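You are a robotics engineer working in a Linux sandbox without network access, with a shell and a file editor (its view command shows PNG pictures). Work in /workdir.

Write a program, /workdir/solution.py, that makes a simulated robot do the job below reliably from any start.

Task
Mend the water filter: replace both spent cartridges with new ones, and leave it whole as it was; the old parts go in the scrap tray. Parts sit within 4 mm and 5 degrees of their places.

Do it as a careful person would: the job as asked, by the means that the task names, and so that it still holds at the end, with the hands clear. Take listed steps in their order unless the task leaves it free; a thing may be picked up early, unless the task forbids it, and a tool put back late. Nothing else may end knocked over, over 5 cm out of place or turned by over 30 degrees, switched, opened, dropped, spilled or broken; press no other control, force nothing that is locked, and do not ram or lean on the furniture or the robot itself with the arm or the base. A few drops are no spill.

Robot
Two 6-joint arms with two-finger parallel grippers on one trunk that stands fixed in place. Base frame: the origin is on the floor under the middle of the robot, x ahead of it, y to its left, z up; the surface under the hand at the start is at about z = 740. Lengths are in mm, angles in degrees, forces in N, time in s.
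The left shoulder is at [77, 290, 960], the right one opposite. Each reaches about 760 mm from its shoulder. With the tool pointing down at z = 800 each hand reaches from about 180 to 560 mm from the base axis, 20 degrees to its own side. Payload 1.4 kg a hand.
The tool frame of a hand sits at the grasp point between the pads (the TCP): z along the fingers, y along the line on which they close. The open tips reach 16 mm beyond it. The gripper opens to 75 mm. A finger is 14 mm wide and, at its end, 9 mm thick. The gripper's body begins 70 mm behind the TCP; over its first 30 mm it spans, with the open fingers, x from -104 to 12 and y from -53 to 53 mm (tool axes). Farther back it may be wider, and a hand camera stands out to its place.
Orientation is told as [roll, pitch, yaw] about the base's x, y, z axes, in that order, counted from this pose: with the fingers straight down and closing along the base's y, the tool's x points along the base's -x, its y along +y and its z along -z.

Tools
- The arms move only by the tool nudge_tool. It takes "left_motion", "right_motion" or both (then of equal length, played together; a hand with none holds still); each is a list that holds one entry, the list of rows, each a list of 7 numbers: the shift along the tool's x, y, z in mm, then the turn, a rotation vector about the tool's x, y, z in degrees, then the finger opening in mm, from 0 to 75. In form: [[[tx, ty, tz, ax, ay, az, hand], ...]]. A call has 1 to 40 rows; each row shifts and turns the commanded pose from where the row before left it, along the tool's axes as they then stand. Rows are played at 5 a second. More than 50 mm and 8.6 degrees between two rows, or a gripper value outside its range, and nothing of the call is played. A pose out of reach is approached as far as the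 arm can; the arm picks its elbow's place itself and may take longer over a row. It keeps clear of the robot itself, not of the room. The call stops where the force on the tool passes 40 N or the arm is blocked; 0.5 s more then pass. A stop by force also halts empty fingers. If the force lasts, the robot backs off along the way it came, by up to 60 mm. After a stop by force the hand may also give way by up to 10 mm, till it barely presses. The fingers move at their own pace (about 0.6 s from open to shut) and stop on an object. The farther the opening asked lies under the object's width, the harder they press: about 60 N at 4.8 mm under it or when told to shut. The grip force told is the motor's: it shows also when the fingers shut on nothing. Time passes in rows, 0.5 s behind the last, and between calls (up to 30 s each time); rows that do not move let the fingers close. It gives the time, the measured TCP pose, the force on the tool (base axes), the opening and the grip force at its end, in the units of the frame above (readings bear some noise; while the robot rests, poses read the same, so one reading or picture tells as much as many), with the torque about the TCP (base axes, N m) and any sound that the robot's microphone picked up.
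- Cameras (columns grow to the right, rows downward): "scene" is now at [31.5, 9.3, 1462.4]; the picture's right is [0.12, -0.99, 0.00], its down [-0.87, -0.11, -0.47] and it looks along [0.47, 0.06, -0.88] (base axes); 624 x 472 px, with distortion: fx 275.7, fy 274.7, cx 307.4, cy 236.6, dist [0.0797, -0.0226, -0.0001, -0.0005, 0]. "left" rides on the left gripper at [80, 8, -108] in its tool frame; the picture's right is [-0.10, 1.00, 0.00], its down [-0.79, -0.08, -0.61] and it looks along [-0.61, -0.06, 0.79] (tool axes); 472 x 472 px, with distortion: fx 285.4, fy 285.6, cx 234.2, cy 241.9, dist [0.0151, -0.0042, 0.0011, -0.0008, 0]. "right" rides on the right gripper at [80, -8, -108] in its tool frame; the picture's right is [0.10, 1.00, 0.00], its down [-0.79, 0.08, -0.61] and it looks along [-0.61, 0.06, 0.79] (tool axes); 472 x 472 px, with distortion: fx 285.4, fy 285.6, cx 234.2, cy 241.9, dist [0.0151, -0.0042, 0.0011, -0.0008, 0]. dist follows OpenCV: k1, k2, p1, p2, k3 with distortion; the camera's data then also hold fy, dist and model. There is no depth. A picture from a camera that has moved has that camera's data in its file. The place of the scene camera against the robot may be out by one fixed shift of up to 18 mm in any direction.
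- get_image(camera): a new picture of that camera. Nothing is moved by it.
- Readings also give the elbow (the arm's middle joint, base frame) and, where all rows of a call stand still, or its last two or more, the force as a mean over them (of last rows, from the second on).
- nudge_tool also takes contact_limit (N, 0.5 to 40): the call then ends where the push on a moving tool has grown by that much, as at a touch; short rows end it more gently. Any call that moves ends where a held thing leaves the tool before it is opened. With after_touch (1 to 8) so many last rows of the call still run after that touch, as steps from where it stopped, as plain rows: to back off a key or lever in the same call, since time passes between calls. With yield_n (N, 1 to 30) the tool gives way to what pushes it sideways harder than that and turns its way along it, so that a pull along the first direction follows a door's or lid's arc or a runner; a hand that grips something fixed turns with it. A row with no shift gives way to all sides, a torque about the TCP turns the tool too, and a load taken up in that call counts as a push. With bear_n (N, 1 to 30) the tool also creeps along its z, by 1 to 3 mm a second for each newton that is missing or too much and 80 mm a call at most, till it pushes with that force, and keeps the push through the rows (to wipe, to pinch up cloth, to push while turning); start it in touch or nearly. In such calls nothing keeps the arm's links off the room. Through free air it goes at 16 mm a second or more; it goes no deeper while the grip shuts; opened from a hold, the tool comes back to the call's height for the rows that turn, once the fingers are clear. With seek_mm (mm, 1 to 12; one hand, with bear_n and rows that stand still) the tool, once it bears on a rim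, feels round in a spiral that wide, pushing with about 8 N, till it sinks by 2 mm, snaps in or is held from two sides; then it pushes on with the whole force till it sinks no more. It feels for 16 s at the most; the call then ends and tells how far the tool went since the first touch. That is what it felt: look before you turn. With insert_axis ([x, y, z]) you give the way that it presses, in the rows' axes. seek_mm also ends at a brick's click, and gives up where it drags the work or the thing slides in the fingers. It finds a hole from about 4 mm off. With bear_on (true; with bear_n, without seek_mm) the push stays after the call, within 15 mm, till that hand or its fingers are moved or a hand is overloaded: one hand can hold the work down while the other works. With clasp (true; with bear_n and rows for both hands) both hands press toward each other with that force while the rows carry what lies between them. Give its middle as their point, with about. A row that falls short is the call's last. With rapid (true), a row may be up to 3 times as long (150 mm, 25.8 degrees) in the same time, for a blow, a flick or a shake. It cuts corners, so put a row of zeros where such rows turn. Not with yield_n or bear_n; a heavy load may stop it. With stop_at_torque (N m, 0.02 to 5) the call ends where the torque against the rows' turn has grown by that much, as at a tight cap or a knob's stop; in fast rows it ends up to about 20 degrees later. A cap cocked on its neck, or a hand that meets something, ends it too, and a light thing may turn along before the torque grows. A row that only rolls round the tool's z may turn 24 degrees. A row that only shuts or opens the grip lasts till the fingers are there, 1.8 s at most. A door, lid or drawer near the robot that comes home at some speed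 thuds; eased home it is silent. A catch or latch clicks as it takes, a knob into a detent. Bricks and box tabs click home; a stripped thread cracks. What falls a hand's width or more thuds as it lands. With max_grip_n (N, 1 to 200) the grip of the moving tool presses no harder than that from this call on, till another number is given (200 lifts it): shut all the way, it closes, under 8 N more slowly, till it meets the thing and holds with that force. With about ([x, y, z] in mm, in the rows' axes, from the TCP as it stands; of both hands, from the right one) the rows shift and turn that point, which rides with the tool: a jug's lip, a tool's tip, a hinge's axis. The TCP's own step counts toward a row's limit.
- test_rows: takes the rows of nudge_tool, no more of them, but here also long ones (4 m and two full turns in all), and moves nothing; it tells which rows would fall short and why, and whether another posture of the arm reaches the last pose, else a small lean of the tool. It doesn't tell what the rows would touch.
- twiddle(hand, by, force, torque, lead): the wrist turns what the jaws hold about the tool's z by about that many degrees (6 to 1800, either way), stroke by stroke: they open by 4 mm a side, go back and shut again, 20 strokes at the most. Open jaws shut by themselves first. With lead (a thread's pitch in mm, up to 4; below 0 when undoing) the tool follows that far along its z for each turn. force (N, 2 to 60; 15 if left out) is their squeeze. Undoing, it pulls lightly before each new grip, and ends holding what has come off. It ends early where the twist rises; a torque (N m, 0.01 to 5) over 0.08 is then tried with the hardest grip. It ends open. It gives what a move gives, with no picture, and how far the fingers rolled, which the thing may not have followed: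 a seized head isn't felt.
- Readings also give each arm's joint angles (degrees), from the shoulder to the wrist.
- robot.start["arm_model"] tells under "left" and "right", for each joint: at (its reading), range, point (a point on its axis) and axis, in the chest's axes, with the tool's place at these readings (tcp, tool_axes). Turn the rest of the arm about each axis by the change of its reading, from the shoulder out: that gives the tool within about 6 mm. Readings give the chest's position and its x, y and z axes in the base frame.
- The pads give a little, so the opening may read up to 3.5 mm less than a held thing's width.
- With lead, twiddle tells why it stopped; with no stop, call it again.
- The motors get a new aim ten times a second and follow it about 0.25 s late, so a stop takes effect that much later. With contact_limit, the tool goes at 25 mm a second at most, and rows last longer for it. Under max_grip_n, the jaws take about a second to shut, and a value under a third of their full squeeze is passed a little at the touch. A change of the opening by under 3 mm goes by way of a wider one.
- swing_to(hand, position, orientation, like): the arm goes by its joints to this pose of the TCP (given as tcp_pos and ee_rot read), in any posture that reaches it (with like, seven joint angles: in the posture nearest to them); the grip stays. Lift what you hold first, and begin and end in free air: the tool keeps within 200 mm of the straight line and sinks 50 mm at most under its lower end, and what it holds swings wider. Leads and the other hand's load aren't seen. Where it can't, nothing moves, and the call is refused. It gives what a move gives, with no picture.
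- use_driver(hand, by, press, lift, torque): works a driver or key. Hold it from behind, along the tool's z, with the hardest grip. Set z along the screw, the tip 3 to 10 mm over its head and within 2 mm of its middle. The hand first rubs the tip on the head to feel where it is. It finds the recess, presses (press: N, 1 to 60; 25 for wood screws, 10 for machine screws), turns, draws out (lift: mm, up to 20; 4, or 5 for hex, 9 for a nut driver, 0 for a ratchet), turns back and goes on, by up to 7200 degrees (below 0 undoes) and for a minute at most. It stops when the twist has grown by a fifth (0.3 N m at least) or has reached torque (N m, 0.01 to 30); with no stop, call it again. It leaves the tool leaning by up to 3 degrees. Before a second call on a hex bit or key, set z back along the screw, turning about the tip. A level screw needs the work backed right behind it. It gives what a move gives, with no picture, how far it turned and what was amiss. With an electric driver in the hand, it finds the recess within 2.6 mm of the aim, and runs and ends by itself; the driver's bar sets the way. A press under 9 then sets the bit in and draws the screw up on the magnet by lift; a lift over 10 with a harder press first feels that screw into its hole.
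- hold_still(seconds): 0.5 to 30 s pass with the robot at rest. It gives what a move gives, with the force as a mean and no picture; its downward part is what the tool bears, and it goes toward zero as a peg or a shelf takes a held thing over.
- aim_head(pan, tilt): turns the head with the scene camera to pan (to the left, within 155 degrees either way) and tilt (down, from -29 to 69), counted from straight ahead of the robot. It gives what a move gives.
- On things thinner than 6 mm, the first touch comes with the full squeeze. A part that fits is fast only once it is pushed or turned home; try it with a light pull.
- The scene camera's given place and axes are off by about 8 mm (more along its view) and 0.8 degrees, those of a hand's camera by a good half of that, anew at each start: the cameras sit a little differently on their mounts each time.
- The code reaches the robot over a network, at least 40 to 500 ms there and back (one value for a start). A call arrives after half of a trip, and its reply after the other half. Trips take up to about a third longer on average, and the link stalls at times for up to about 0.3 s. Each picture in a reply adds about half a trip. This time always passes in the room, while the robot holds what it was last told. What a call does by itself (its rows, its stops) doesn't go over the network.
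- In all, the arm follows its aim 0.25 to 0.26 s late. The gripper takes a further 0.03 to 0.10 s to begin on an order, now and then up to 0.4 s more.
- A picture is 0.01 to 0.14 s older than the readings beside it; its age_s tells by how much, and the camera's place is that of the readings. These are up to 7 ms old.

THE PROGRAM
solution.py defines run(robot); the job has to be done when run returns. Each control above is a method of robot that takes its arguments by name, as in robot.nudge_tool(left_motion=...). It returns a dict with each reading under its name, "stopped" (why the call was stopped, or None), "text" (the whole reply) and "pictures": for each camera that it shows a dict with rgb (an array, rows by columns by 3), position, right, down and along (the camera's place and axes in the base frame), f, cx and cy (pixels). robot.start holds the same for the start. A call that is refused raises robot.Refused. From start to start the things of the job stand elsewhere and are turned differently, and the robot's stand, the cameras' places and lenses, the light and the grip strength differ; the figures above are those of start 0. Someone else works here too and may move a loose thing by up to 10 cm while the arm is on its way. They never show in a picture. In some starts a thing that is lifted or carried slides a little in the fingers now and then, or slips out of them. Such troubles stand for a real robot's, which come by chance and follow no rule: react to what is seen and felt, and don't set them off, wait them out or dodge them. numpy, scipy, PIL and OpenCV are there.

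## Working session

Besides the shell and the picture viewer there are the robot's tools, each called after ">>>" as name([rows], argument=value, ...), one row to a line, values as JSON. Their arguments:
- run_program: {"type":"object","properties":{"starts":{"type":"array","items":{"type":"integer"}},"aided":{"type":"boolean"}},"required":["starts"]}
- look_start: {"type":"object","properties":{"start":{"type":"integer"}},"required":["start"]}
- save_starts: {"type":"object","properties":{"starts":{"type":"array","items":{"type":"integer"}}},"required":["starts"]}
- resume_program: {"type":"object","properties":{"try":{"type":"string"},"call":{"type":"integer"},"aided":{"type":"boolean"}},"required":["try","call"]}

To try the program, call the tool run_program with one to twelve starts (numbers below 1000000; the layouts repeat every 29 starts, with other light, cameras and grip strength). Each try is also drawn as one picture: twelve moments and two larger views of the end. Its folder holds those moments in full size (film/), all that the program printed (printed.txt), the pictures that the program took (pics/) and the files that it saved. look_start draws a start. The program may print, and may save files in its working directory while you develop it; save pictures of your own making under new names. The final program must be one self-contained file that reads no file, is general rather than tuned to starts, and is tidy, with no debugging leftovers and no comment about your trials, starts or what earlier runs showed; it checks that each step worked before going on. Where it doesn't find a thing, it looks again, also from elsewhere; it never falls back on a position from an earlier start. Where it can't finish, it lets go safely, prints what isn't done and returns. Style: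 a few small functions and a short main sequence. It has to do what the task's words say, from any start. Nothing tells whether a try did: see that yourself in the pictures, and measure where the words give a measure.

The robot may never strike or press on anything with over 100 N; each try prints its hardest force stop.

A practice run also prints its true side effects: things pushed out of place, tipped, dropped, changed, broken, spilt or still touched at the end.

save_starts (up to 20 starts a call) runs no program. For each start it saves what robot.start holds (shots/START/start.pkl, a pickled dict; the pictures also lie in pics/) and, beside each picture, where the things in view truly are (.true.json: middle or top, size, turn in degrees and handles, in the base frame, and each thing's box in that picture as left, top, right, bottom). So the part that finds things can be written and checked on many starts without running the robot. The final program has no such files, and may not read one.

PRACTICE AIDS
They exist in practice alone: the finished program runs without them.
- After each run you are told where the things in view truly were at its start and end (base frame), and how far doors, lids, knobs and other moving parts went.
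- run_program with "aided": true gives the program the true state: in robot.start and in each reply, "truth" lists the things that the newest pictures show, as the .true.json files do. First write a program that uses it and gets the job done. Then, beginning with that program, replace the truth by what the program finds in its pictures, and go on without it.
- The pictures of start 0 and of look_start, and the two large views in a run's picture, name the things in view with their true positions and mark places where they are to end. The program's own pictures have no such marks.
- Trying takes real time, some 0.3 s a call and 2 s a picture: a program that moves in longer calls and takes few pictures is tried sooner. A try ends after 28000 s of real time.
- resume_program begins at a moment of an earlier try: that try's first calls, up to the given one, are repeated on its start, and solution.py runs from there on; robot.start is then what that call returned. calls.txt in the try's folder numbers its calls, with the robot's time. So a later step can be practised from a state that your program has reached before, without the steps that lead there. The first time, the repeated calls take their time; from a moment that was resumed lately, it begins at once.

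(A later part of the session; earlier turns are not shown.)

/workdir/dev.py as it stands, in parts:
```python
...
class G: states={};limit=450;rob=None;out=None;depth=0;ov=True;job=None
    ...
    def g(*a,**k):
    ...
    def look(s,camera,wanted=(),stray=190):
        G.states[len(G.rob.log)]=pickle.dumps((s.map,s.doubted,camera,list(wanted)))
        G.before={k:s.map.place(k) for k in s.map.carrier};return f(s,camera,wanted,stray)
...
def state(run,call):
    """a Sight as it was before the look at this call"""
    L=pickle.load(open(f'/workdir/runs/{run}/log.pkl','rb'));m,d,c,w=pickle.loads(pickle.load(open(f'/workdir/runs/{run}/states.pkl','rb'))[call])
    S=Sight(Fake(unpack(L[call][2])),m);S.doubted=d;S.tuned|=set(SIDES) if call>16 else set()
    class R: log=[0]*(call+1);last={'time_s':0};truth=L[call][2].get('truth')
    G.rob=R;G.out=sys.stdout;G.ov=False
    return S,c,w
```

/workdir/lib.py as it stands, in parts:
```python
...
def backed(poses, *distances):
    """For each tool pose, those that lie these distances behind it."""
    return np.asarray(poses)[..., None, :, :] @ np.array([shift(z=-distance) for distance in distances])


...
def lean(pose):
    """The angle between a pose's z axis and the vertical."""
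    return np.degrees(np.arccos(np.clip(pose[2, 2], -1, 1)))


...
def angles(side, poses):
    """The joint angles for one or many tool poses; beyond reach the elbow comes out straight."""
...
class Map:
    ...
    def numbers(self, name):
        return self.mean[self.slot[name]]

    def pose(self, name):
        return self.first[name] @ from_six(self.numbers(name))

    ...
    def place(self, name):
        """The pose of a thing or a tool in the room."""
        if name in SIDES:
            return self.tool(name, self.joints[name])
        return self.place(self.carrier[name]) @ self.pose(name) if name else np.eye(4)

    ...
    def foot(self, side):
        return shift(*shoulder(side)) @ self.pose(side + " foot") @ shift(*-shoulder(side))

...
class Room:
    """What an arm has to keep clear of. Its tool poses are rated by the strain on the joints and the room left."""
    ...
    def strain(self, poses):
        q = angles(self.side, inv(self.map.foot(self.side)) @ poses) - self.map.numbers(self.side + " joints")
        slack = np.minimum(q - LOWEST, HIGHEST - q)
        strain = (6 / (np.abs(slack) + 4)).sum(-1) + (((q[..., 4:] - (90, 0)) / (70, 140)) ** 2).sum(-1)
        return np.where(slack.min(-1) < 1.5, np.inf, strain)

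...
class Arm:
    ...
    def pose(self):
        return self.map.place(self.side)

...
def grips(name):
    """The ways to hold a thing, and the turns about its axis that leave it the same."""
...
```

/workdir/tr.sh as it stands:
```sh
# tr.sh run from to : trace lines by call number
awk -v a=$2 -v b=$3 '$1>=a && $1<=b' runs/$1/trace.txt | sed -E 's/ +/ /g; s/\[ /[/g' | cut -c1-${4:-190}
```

>>> run_program(starts=[45,30,36,37,52,55,56,57,51,47,31,32], aided=true)

```text
start 45: the program ran to its end; ended at 510 s after 246 calls; force stops 0; side effects: none; picture: runs/021_start45/film.png
truly, at the start (base frame, mm): water filter middle [414.0, -6.0, 828.0], turned -89.0 degrees; filter hood middle [418.0, 16.0, 839.0], turned -89.0 degrees; fresh cartridge middle [584.0, 217.0, 794.0], turned 177.0 degrees; fresh cartridge middle [364.0, 166.0, 794.0], turned 162.0 degrees; spent cartridge middle [417.0, 53.0, 825.0], turned -89.0 degrees; spent cartridge middle [419.0, -21.0, 825.0], turned -89.0 degrees; filter scrap top [435.0, -240.0, 744.0], turned -90.0 degrees; scrap tray middle [435.0, -240.0, 755.0], turned -90.0 degrees; cartridge holder middle [470.0, 200.0, 751.0], turned -90.0 degrees; filter leaflet middle [651.0, -76.0, 873.0], turned -93.0 degrees
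truly, at the end (base frame, mm): water filter middle [414.0, -6.0, 828.0], turned -89.0 degrees; filter hood middle [417.0, 16.0, 839.0], turned -89.0 degrees; fresh cartridge middle [417.0, 52.0, 825.0], turned 147.0 degrees; fresh cartridge middle [419.0, -22.0, 825.0], turned 148.0 degrees; spent cartridge middle [487.0, -227.0, 766.0], turned 180.0 degrees; spent cartridge middle [389.0, -227.0, 766.0], turned 0.0 degrees; filter scrap top [435.0, -239.0, 744.0], turned -90.0 degrees; scrap tray middle [435.0, -239.0, 755.0], turned -90.0 degrees; cartridge holder middle [470.0, 200.0, 751.0], turned -90.0 degrees
truly, parts that move: door lever turns from 0 (shut) to 40 (open) degrees: -0 at the start, -0 to -0 on the way, -0 at the end

calls 247 t 510.3 cpu 120

start 30: the program ran to its end; ended at 598 s after 289 calls; force stops 0; side effects: none; picture: runs/021_start30/film.png
truly, at the start (base frame, mm): water filter middle [487.0, 25.0, 828.0], turned -103.0 degrees; filter hood middle [497.0, 45.0, 839.0], turned -103.0 degrees; fresh cartridge middle [422.0, 289.0, 794.0], turned 37.0 degrees; fresh cartridge middle [565.0, 150.0, 762.0], turned 48.0 degrees; spent cartridge middle [505.0, 81.0, 825.0], turned -103.0 degrees; spent cartridge middle [489.0, 9.0, 825.0], turned -103.0 degrees; filter scrap top [485.0, -190.0, 744.0], turned -90.0 degrees; scrap tray middle [485.0, -190.0, 755.0], turned -90.0 degrees; cartridge holder middle [525.0, 250.0, 751.0], turned -114.0 degrees; filter leaflet middle [712.0, 28.0, 873.0], turned -92.0 degrees
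truly, at the end (base frame, mm): water filter middle [487.0, 25.0, 828.0], turned -103.0 degrees; filter hood middle [496.0, 45.0, 839.0], turned -103.0 degrees; fresh cartridge middle [488.0, 9.0, 825.0], turned -18.0 degrees; fresh cartridge middle [505.0, 81.0, 825.0], turned 36.0 degrees; spent cartridge middle [536.0, -200.0, 766.0], turned -180.0 degrees; spent cartridge middle [437.0, -177.0, 766.0], turned 1.0 degrees; filter scrap top [485.0, -190.0, 744.0], turned -90.0 degrees; cartridge holder middle [524.0, 251.0, 751.0], turned -115.0 degrees; scrap tray middle [485.0, -190.0, 755.0], turned -90.0 degrees

calls 290 t 598.4 cpu 149

start 36: the program ran to its end; ended at 622 s after 289 calls; force stops 0; side effects: none; picture: runs/021_start36/film.png
truly, at the start (base frame, mm): water filter middle [408.0, 10.0, 828.0], turned -98.0 degrees; filter hood middle [415.0, 31.0, 839.0], turned -98.0 degrees; fresh cartridge middle [384.0, 236.0, 794.0], turned 73.0 degrees; fresh cartridge middle [518.0, 58.0, 794.0], turned 3.0 degrees; spent cartridge middle [421.0, 67.0, 825.0], turned -98.0 degrees; spent cartridge middle [410.0, -6.0, 825.0], turned -98.0 degrees; filter scrap top [435.0, -190.0, 744.0], turned -90.0 degrees; scrap tray middle [435.0, -190.0, 755.0], turned -90.0 degrees; cartridge holder middle [470.0, 250.0, 751.0], turned -90.0 degrees; filter leaflet middle [663.0, 32.0, 873.0], turned -90.0 degrees
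truly, at the end (base frame, mm): water filter middle [408.0, 10.0, 828.0], turned -98.0 degrees; filter hood middle [415.0, 31.0, 839.0], turned -97.0 degrees; fresh cartridge middle [411.0, -6.0, 825.0], turned -6.0 degrees; fresh cartridge middle [421.0, 68.0, 825.0], turned -23.0 degrees; spent cartridge middle [478.0, -193.0, 766.0], turned -179.0 degrees; spent cartridge middle [400.0, -179.0, 766.0], turned 1.0 degrees; filter scrap top [434.0, -190.0, 744.0], turned -90.0 degrees; cartridge holder middle [470.0, 250.0, 751.0], turned -90.0 degrees; scrap tray middle [434.0, -190.0, 755.0], turned -90.0 degrees
241 filter is not where it was;
calls 290 t 621.7 cpu 131

start 37: the program ran to its end; ended at 571 s after 260 calls; force stops 0; side effects: none; picture: runs/021_start37/film.png
truly, at the start (base frame, mm): water filter middle [443.0, 86.0, 828.0], turned -97.0 degrees; filter hood middle [450.0, 106.0, 839.0], turned -97.0 degrees; fresh cartridge middle [431.0, 300.0, 794.0], turned -91.0 degrees; fresh cartridge middle [543.0, -17.0, 794.0], turned 180.0 degrees; spent cartridge middle [454.0, 143.0, 825.0], turned -97.0 degrees; spent cartridge middle [445.0, 70.0, 825.0], turned -97.0 degrees; filter scrap top [485.0, -140.0, 744.0], turned -90.0 degrees; scrap tray middle [485.0, -140.0, 755.0], turned -90.0 degrees; cartridge holder middle [520.0, 300.0, 751.0], turned -90.0 degrees
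truly, at the end (base frame, mm): water filter middle [443.0, 86.0, 828.0], turned -97.0 degrees; filter hood middle [522.0, -529.0, 809.0], turned -120.0 degrees; fresh cartridge middle [455.0, 142.0, 825.0], turned -112.0 degrees; fresh cartridge middle [445.0, 69.0, 825.0], turned -171.0 degrees; spent cartridge middle [536.0, -127.0, 766.0], turned 180.0 degrees; spent cartridge middle [432.0, -127.0, 766.0], turned 179.0 degrees; filter scrap top [485.0, -139.0, 744.0], turned -90.0 degrees; cartridge holder middle [520.0, 300.0, 751.0], turned -90.0 degrees
Gave up: hood cannot be brought to its place. Not done: put_on_hood, check_tray
28 the right arm finds no free way; 235 hood cannot be brought to its place; 237 hood cannot be brought to its place; 239 hood cannot be brought to its place; 241 hood cannot be brought to its place; 243 hood cannot be brought to its place; 245 hood cannot be brought to its place;
calls 261 t 570.9 cpu 184

start 52: the program ran to its end; ended at 205 s after 78 calls; force stops 0; side effects: none; picture: runs/021_start52/film.png
truly, at the start (base frame, mm): water filter middle [435.0, 64.0, 828.0], turned -91.0 degrees; filter hood middle [440.0, 85.0, 839.0], turned -91.0 degrees; fresh cartridge middle [551.0, 65.0, 794.0], turned -19.0 degrees; fresh cartridge middle [603.0, 234.0, 783.0], turned -70.0 degrees; spent cartridge middle [441.0, 122.0, 825.0], turned -91.0 degrees; spent cartridge middle [440.0, 48.0, 825.0], turned -91.0 degrees; filter scrap top [485.0, -140.0, 744.0], turned -90.0 degrees; scrap tray middle [485.0, -140.0, 755.0], turned -90.0 degrees; cartridge holder middle [520.0, 300.0, 751.0], turned -90.0 degrees; filter leaflet middle [715.0, 85.0, 873.0], turned -90.0 degrees
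truly, at the end (base frame, mm): water filter middle [435.0, 64.0, 828.0], turned -91.0 degrees; fresh cartridge middle [551.0, 65.0, 794.0], turned -19.0 degrees; fresh cartridge middle [603.0, 234.0, 783.0], turned -70.0 degrees; spent cartridge middle [441.0, 122.0, 825.0], turned -91.0 degrees; spent cartridge middle [505.0, -96.0, 766.0], turned -90.0 degrees; filter scrap top [485.0, -140.0, 744.0], turned -90.0 degrees; scrap tray middle [485.0, -140.0, 755.0], turned -90.0 degrees; filter leaflet middle [715.0, 85.0, 873.0], turned -90.0 degrees; cartridge holder middle [520.0, 300.0, 751.0], turned -90.0 degrees
Traceback (most recent call last):
  File "/workdir/lib.py", line 665, in look
    if (missed or name in wanted and (due or name in self.doubted)) and self.search(view, name):
                                                                        ~~~~~~~~~~~^^^^^^^^^^^^
  File "/workdir/lib.py", line 722, in search
    rays, scale = self.patches(view, name)
                  ~~~~~~~~~~~~^^^^^^^^^^^^
  File "/workdir/lib.py", line 707, in patches
    blurred = cv2.GaussianBlur(np.float32(view.masks[COLOURS.index(colour)] & (taken == 0)), (0, 0), scale)
cv2.error: OpenCV(4.12.0) /io/opencv/modules/imgproc/src/smooth.dispatch.cpp:293: error: (-215:Assertion failed) ksize.width > 0 && ksize.width % 2 == 1 && ksize.height > 0 && ksize.height % 2 == 1 in function 'createGaussianKernels'


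calls 79 t 204.6 cpu 56

start 55: the program ran to its end; ended at 669 s after 318 calls; force stops 0; side effects: none; picture: runs/021_start55/film.png
truly, at the start (base frame, mm): water filter middle [401.0, 67.0, 828.0], turned -77.0 degrees; filter hood middle [400.0, 89.0, 839.0], turned -77.0 degrees; fresh cartridge middle [364.0, 349.0, 794.0], turned -55.0 degrees; fresh cartridge middle [587.0, 353.0, 794.0], turned 111.0 degrees; spent cartridge middle [392.0, 125.0, 825.0], turned -77.0 degrees; spent cartridge middle [409.0, 52.0, 825.0], turned -77.0 degrees; filter scrap top [385.0, -140.0, 744.0], turned -90.0 degrees; cartridge holder middle [420.0, 300.0, 751.0], turned -90.0 degrees; scrap tray middle [385.0, -140.0, 755.0], turned -90.0 degrees; filter leaflet middle [606.0, 96.0, 873.0], turned -90.0 degrees
truly, at the end (base frame, mm): water filter middle [399.0, 66.0, 828.0], turned -76.0 degrees; filter hood middle [399.0, 89.0, 839.0], turned -77.0 degrees; fresh cartridge middle [407.0, 52.0, 825.0], turned -146.0 degrees; fresh cartridge middle [389.0, 123.0, 825.0], turned 110.0 degrees; spent cartridge middle [379.0, -132.0, 766.0], turned -92.0 degrees; spent cartridge middle [391.0, -185.0, 766.0], turned 90.0 degrees; filter scrap top [385.0, -140.0, 744.0], turned -90.0 degrees; cartridge holder middle [420.0, 300.0, 751.0], turned -90.0 degrees; scrap tray middle [385.0, -140.0, 755.0], turned -90.0 degrees
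truly, parts that move: door lever turns from 0 (shut) to 40 (open) degrees: -0 at the start, -0 to -0 on the way, -0 at the end
33 the right arm was stopped; 119 the right arm was stopped;
calls 319 t 668.8 cpu 161

start 56: the program ran to its end; ended at 545 s after 260 calls; force stops 0; side effects: none; picture: runs/021_start56/film.png
truly, at the start (base frame, mm): water filter middle [343.0, 10.0, 828.0], turned -85.0 degrees; filter hood middle [346.0, 32.0, 839.0], turned -85.0 degrees; fresh cartridge middle [421.0, 323.0, 794.0], turned -72.0 degrees; fresh cartridge middle [277.0, 188.0, 794.0], turned 138.0 degrees; spent cartridge middle [342.0, 69.0, 825.0], turned -85.0 degrees; spent cartridge middle [349.0, -5.0, 825.0], turned -85.0 degrees; filter scrap top [335.0, -190.0, 744.0], turned -90.0 degrees; cartridge holder middle [370.0, 250.0, 751.0], turned -90.0 degrees; filter leaflet middle [564.0, 67.0, 873.0], turned -90.0 degrees; scrap tray middle [335.0, -190.0, 755.0], turned -90.0 degrees
truly, at the end (base frame, mm): water filter middle [343.0, 10.0, 828.0], turned -85.0 degrees; filter hood middle [344.0, 32.0, 839.0], turned -85.0 degrees; fresh cartridge middle [349.0, -6.0, 825.0], turned -141.0 degrees; fresh cartridge middle [342.0, 68.0, 825.0], turned 68.0 degrees; spent cartridge middle [338.0, -229.0, 766.0], turned -90.0 degrees; spent cartridge middle [351.0, -159.0, 766.0], turned 90.0 degrees; filter scrap top [335.0, -190.0, 744.0], turned -90.0 degrees; cartridge holder middle [370.0, 250.0, 751.0], turned -90.0 degrees; scrap tray middle [335.0, -190.0, 755.0], turned -90.0 degrees
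truly, parts that move: door lever turns from 0 (shut) to 40 (open) degrees: -0 at the start, -0 to -0 on the way, -0 at the end

calls 261 t 544.7 cpu 137

start 57: the program ran to its end; ended at 538 s after 260 calls; force stops 0; side effects: none; picture: runs/021_start57/film.png
truly, at the start (base frame, mm): water filter middle [406.0, -71.0, 828.0], turned -82.0 degrees; filter hood middle [407.0, -49.0, 839.0], turned -82.0 degrees; fresh cartridge middle [363.0, 177.0, 794.0], turned 28.0 degrees; fresh cartridge middle [562.0, 193.0, 794.0], turned 165.0 degrees; spent cartridge middle [403.0, -12.0, 825.0], turned -82.0 degrees; spent cartridge middle [412.0, -86.0, 825.0], turned -82.0 degrees; filter scrap top [435.0, -290.0, 744.0], turned -90.0 degrees; scrap tray middle [435.0, -290.0, 755.0], turned -90.0 degrees; filter leaflet middle [653.0, -69.0, 873.0], turned -93.0 degrees; cartridge holder middle [470.0, 150.0, 751.0], turned -90.0 degrees
truly, at the end (base frame, mm): water filter middle [406.0, -71.0, 828.0], turned -82.0 degrees; filter hood middle [407.0, -49.0, 839.0], turned -83.0 degrees; fresh cartridge middle [412.0, -86.0, 825.0], turned -9.0 degrees; fresh cartridge middle [403.0, -12.0, 825.0], turned 143.0 degrees; spent cartridge middle [482.0, -298.0, 766.0], turned 179.0 degrees; spent cartridge middle [386.0, -277.0, 766.0], turned -1.0 degrees; filter scrap top [435.0, -289.0, 744.0], turned -90.0 degrees; scrap tray middle [435.0, -289.0, 755.0], turned -90.0 degrees
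truly, parts that move: door lever turns from 0 (shut) to 40 (open) degrees: -0 at the start, -0 to -0 on the way, -0 at the end

calls 261 t 537.5 cpu 121

start 51: the program ran to its end; ended at 598 s after 274 calls; force stops 0; side effects: none; picture: runs/021_start51/film.png
truly, at the start (base frame, mm): water filter middle [505.0, 62.0, 828.0], turned -88.0 degrees; filter hood middle [509.0, 84.0, 839.0], turned -88.0 degrees; fresh cartridge middle [605.0, 329.0, 782.0], turned 56.0 degrees; fresh cartridge middle [437.0, 240.0, 794.0], turned 48.0 degrees; spent cartridge middle [507.0, 121.0, 825.0], turned -88.0 degrees; spent cartridge middle [510.0, 47.0, 825.0], turned -88.0 degrees; filter scrap top [485.0, -140.0, 744.0], turned -90.0 degrees; scrap tray middle [485.0, -140.0, 755.0], turned -90.0 degrees; cartridge holder middle [520.0, 300.0, 751.0], turned -90.0 degrees
truly, at the end (base frame, mm): water filter middle [502.0, 61.0, 828.0], turned -86.0 degrees; filter hood middle [505.0, 83.0, 839.0], turned -86.0 degrees; fresh cartridge middle [502.0, 119.0, 825.0], turned -6.0 degrees; fresh cartridge middle [507.0, 46.0, 825.0], turned -8.0 degrees; spent cartridge middle [470.0, -105.0, 766.0], turned -91.0 degrees; spent cartridge middle [490.0, -173.0, 766.0], turned -89.0 degrees; filter scrap top [485.0, -140.0, 744.0], turned -90.0 degrees; cartridge holder middle [520.0, 300.0, 751.0], turned -90.0 degrees
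truly, parts that move: door lever turns from 0 (shut) to 40 (open) degrees: -0 at the start, -0 to -0 on the way, -0 at the end
66 tray is not where it was;
calls 275 t 597.7 cpu 132

start 47: the program ran to its end; ended at 792 s after 349 calls; force stops 0; side effects: none; picture: runs/021_start47/film.png
truly, at the start (base frame, mm): water filter middle [380.0, -48.0, 828.0], turned -91.0 degrees; filter hood middle [385.0, -27.0, 839.0], turned -91.0 degrees; fresh cartridge middle [399.0, 174.0, 762.0], turned -123.0 degrees; fresh cartridge middle [280.0, -12.0, 794.0], turned 9.0 degrees; spent cartridge middle [386.0, 10.0, 825.0], turned -91.0 degrees; spent cartridge middle [385.0, -64.0, 825.0], turned -91.0 degrees; filter scrap top [335.0, -240.0, 744.0], turned -90.0 degrees; cartridge holder middle [308.0, 179.0, 751.0], turned -98.0 degrees; scrap tray middle [335.0, -240.0, 755.0], turned -90.0 degrees; filter leaflet middle [567.0, -64.0, 873.0], turned -90.0 degrees
truly, at the end (base frame, mm): water filter middle [380.0, -48.0, 828.0], turned -91.0 degrees; filter hood middle [385.0, -25.0, 839.0], turned -92.0 degrees; fresh cartridge middle [387.0, 10.0, 825.0], turned -90.0 degrees; fresh cartridge middle [385.0, -64.0, 825.0], turned 24.0 degrees; spent cartridge middle [320.0, -279.0, 766.0], turned -90.0 degrees; spent cartridge middle [315.0, -218.0, 766.0], turned 92.0 degrees; filter scrap top [335.0, -240.0, 744.0], turned -90.0 degrees; scrap tray middle [335.0, -240.0, 755.0], turned -90.0 degrees; cartridge holder middle [308.0, 179.0, 751.0], turned -98.0 degrees; door lever middle [692.0, 512.0, 1021.0], turned to -0.0 degrees (shut 0.0, open 40.0)
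truly, parts that move: door lever turns from 0 (shut) to 40 (open) degrees: -0 at the start, -0 to -0 on the way, -0 at the end

calls 350 t 791.9 cpu 143

start 31: the program ran to its end; ended at 724 s after 296 calls; force stops 0; side effects: none; picture: runs/021_start31/film.png
truly, at the start (base frame, mm): water filter middle [377.0, -20.0, 828.0], turned -82.0 degrees; filter hood middle [379.0, 2.0, 839.0], turned -82.0 degrees; fresh cartridge middle [527.0, 249.0, 794.0], turned 38.0 degrees; fresh cartridge middle [487.0, 276.0, 762.0], turned 120.0 degrees; spent cartridge middle [374.0, 39.0, 825.0], turned -82.0 degrees; spent cartridge middle [383.0, -34.0, 825.0], turned -82.0 degrees; filter scrap top [385.0, -240.0, 744.0], turned -90.0 degrees; scrap tray middle [385.0, -240.0, 755.0], turned -90.0 degrees; cartridge holder middle [401.0, 203.0, 751.0], turned -88.0 degrees
truly, at the end (base frame, mm): water filter middle [377.0, -20.0, 828.0], turned -82.0 degrees; filter hood middle [378.0, 3.0, 839.0], turned -84.0 degrees; fresh cartridge middle [384.0, -35.0, 825.0], turned -27.0 degrees; fresh cartridge middle [375.0, 39.0, 825.0], turned 45.0 degrees; spent cartridge middle [333.0, -226.0, 766.0], turned 178.0 degrees; spent cartridge middle [418.0, -227.0, 766.0], turned 179.0 degrees; filter scrap top [385.0, -239.0, 744.0], turned -90.0 degrees; scrap tray middle [385.0, -239.0, 755.0], turned -90.0 degrees; cartridge holder middle [401.0, 203.0, 751.0], turned -88.0 degrees
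truly, parts that move: door lever turns from 0 (shut) to 40 (open) degrees: -0 at the start, -0 to -0 on the way, -0 at the end

calls 297 t 723.4 cpu 132

start 32: the program ran to its end; ended at 715 s after 291 calls; force stops 0; side effects: none; picture: runs/021_start32/film.png
truly, at the start (base frame, mm): water filter middle [437.0, -65.0, 828.0], turned -83.0 degrees; filter hood middle [439.0, -43.0, 839.0], turned -83.0 degrees; fresh cartridge middle [447.0, 122.0, 794.0], turned 78.0 degrees; fresh cartridge middle [653.0, 171.0, 762.0], turned -98.0 degrees; spent cartridge middle [435.0, -7.0, 825.0], turned -83.0 degrees; spent cartridge middle [443.0, -80.0, 825.0], turned -83.0 degrees; filter scrap top [485.0, -290.0, 744.0], turned -90.0 degrees; scrap tray middle [485.0, -290.0, 755.0], turned -90.0 degrees; filter leaflet middle [701.0, -120.0, 873.0], turned -91.0 degrees
truly, at the end (base frame, mm): water filter middle [437.0, -65.0, 828.0], turned -83.0 degrees; filter hood middle [438.0, -42.0, 839.0], turned -83.0 degrees; fresh cartridge middle [443.0, -80.0, 825.0], turned 55.0 degrees; fresh cartridge middle [434.0, -6.0, 825.0], turned 109.0 degrees; spent cartridge middle [539.0, -277.0, 766.0], turned 180.0 degrees; spent cartridge middle [432.0, -276.0, 766.0], turned 179.0 degrees; filter scrap top [485.0, -289.0, 744.0], turned -90.0 degrees; scrap tray middle [485.0, -289.0, 755.0], turned -90.0 degrees

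calls 292 t 714.3 cpu 132
```

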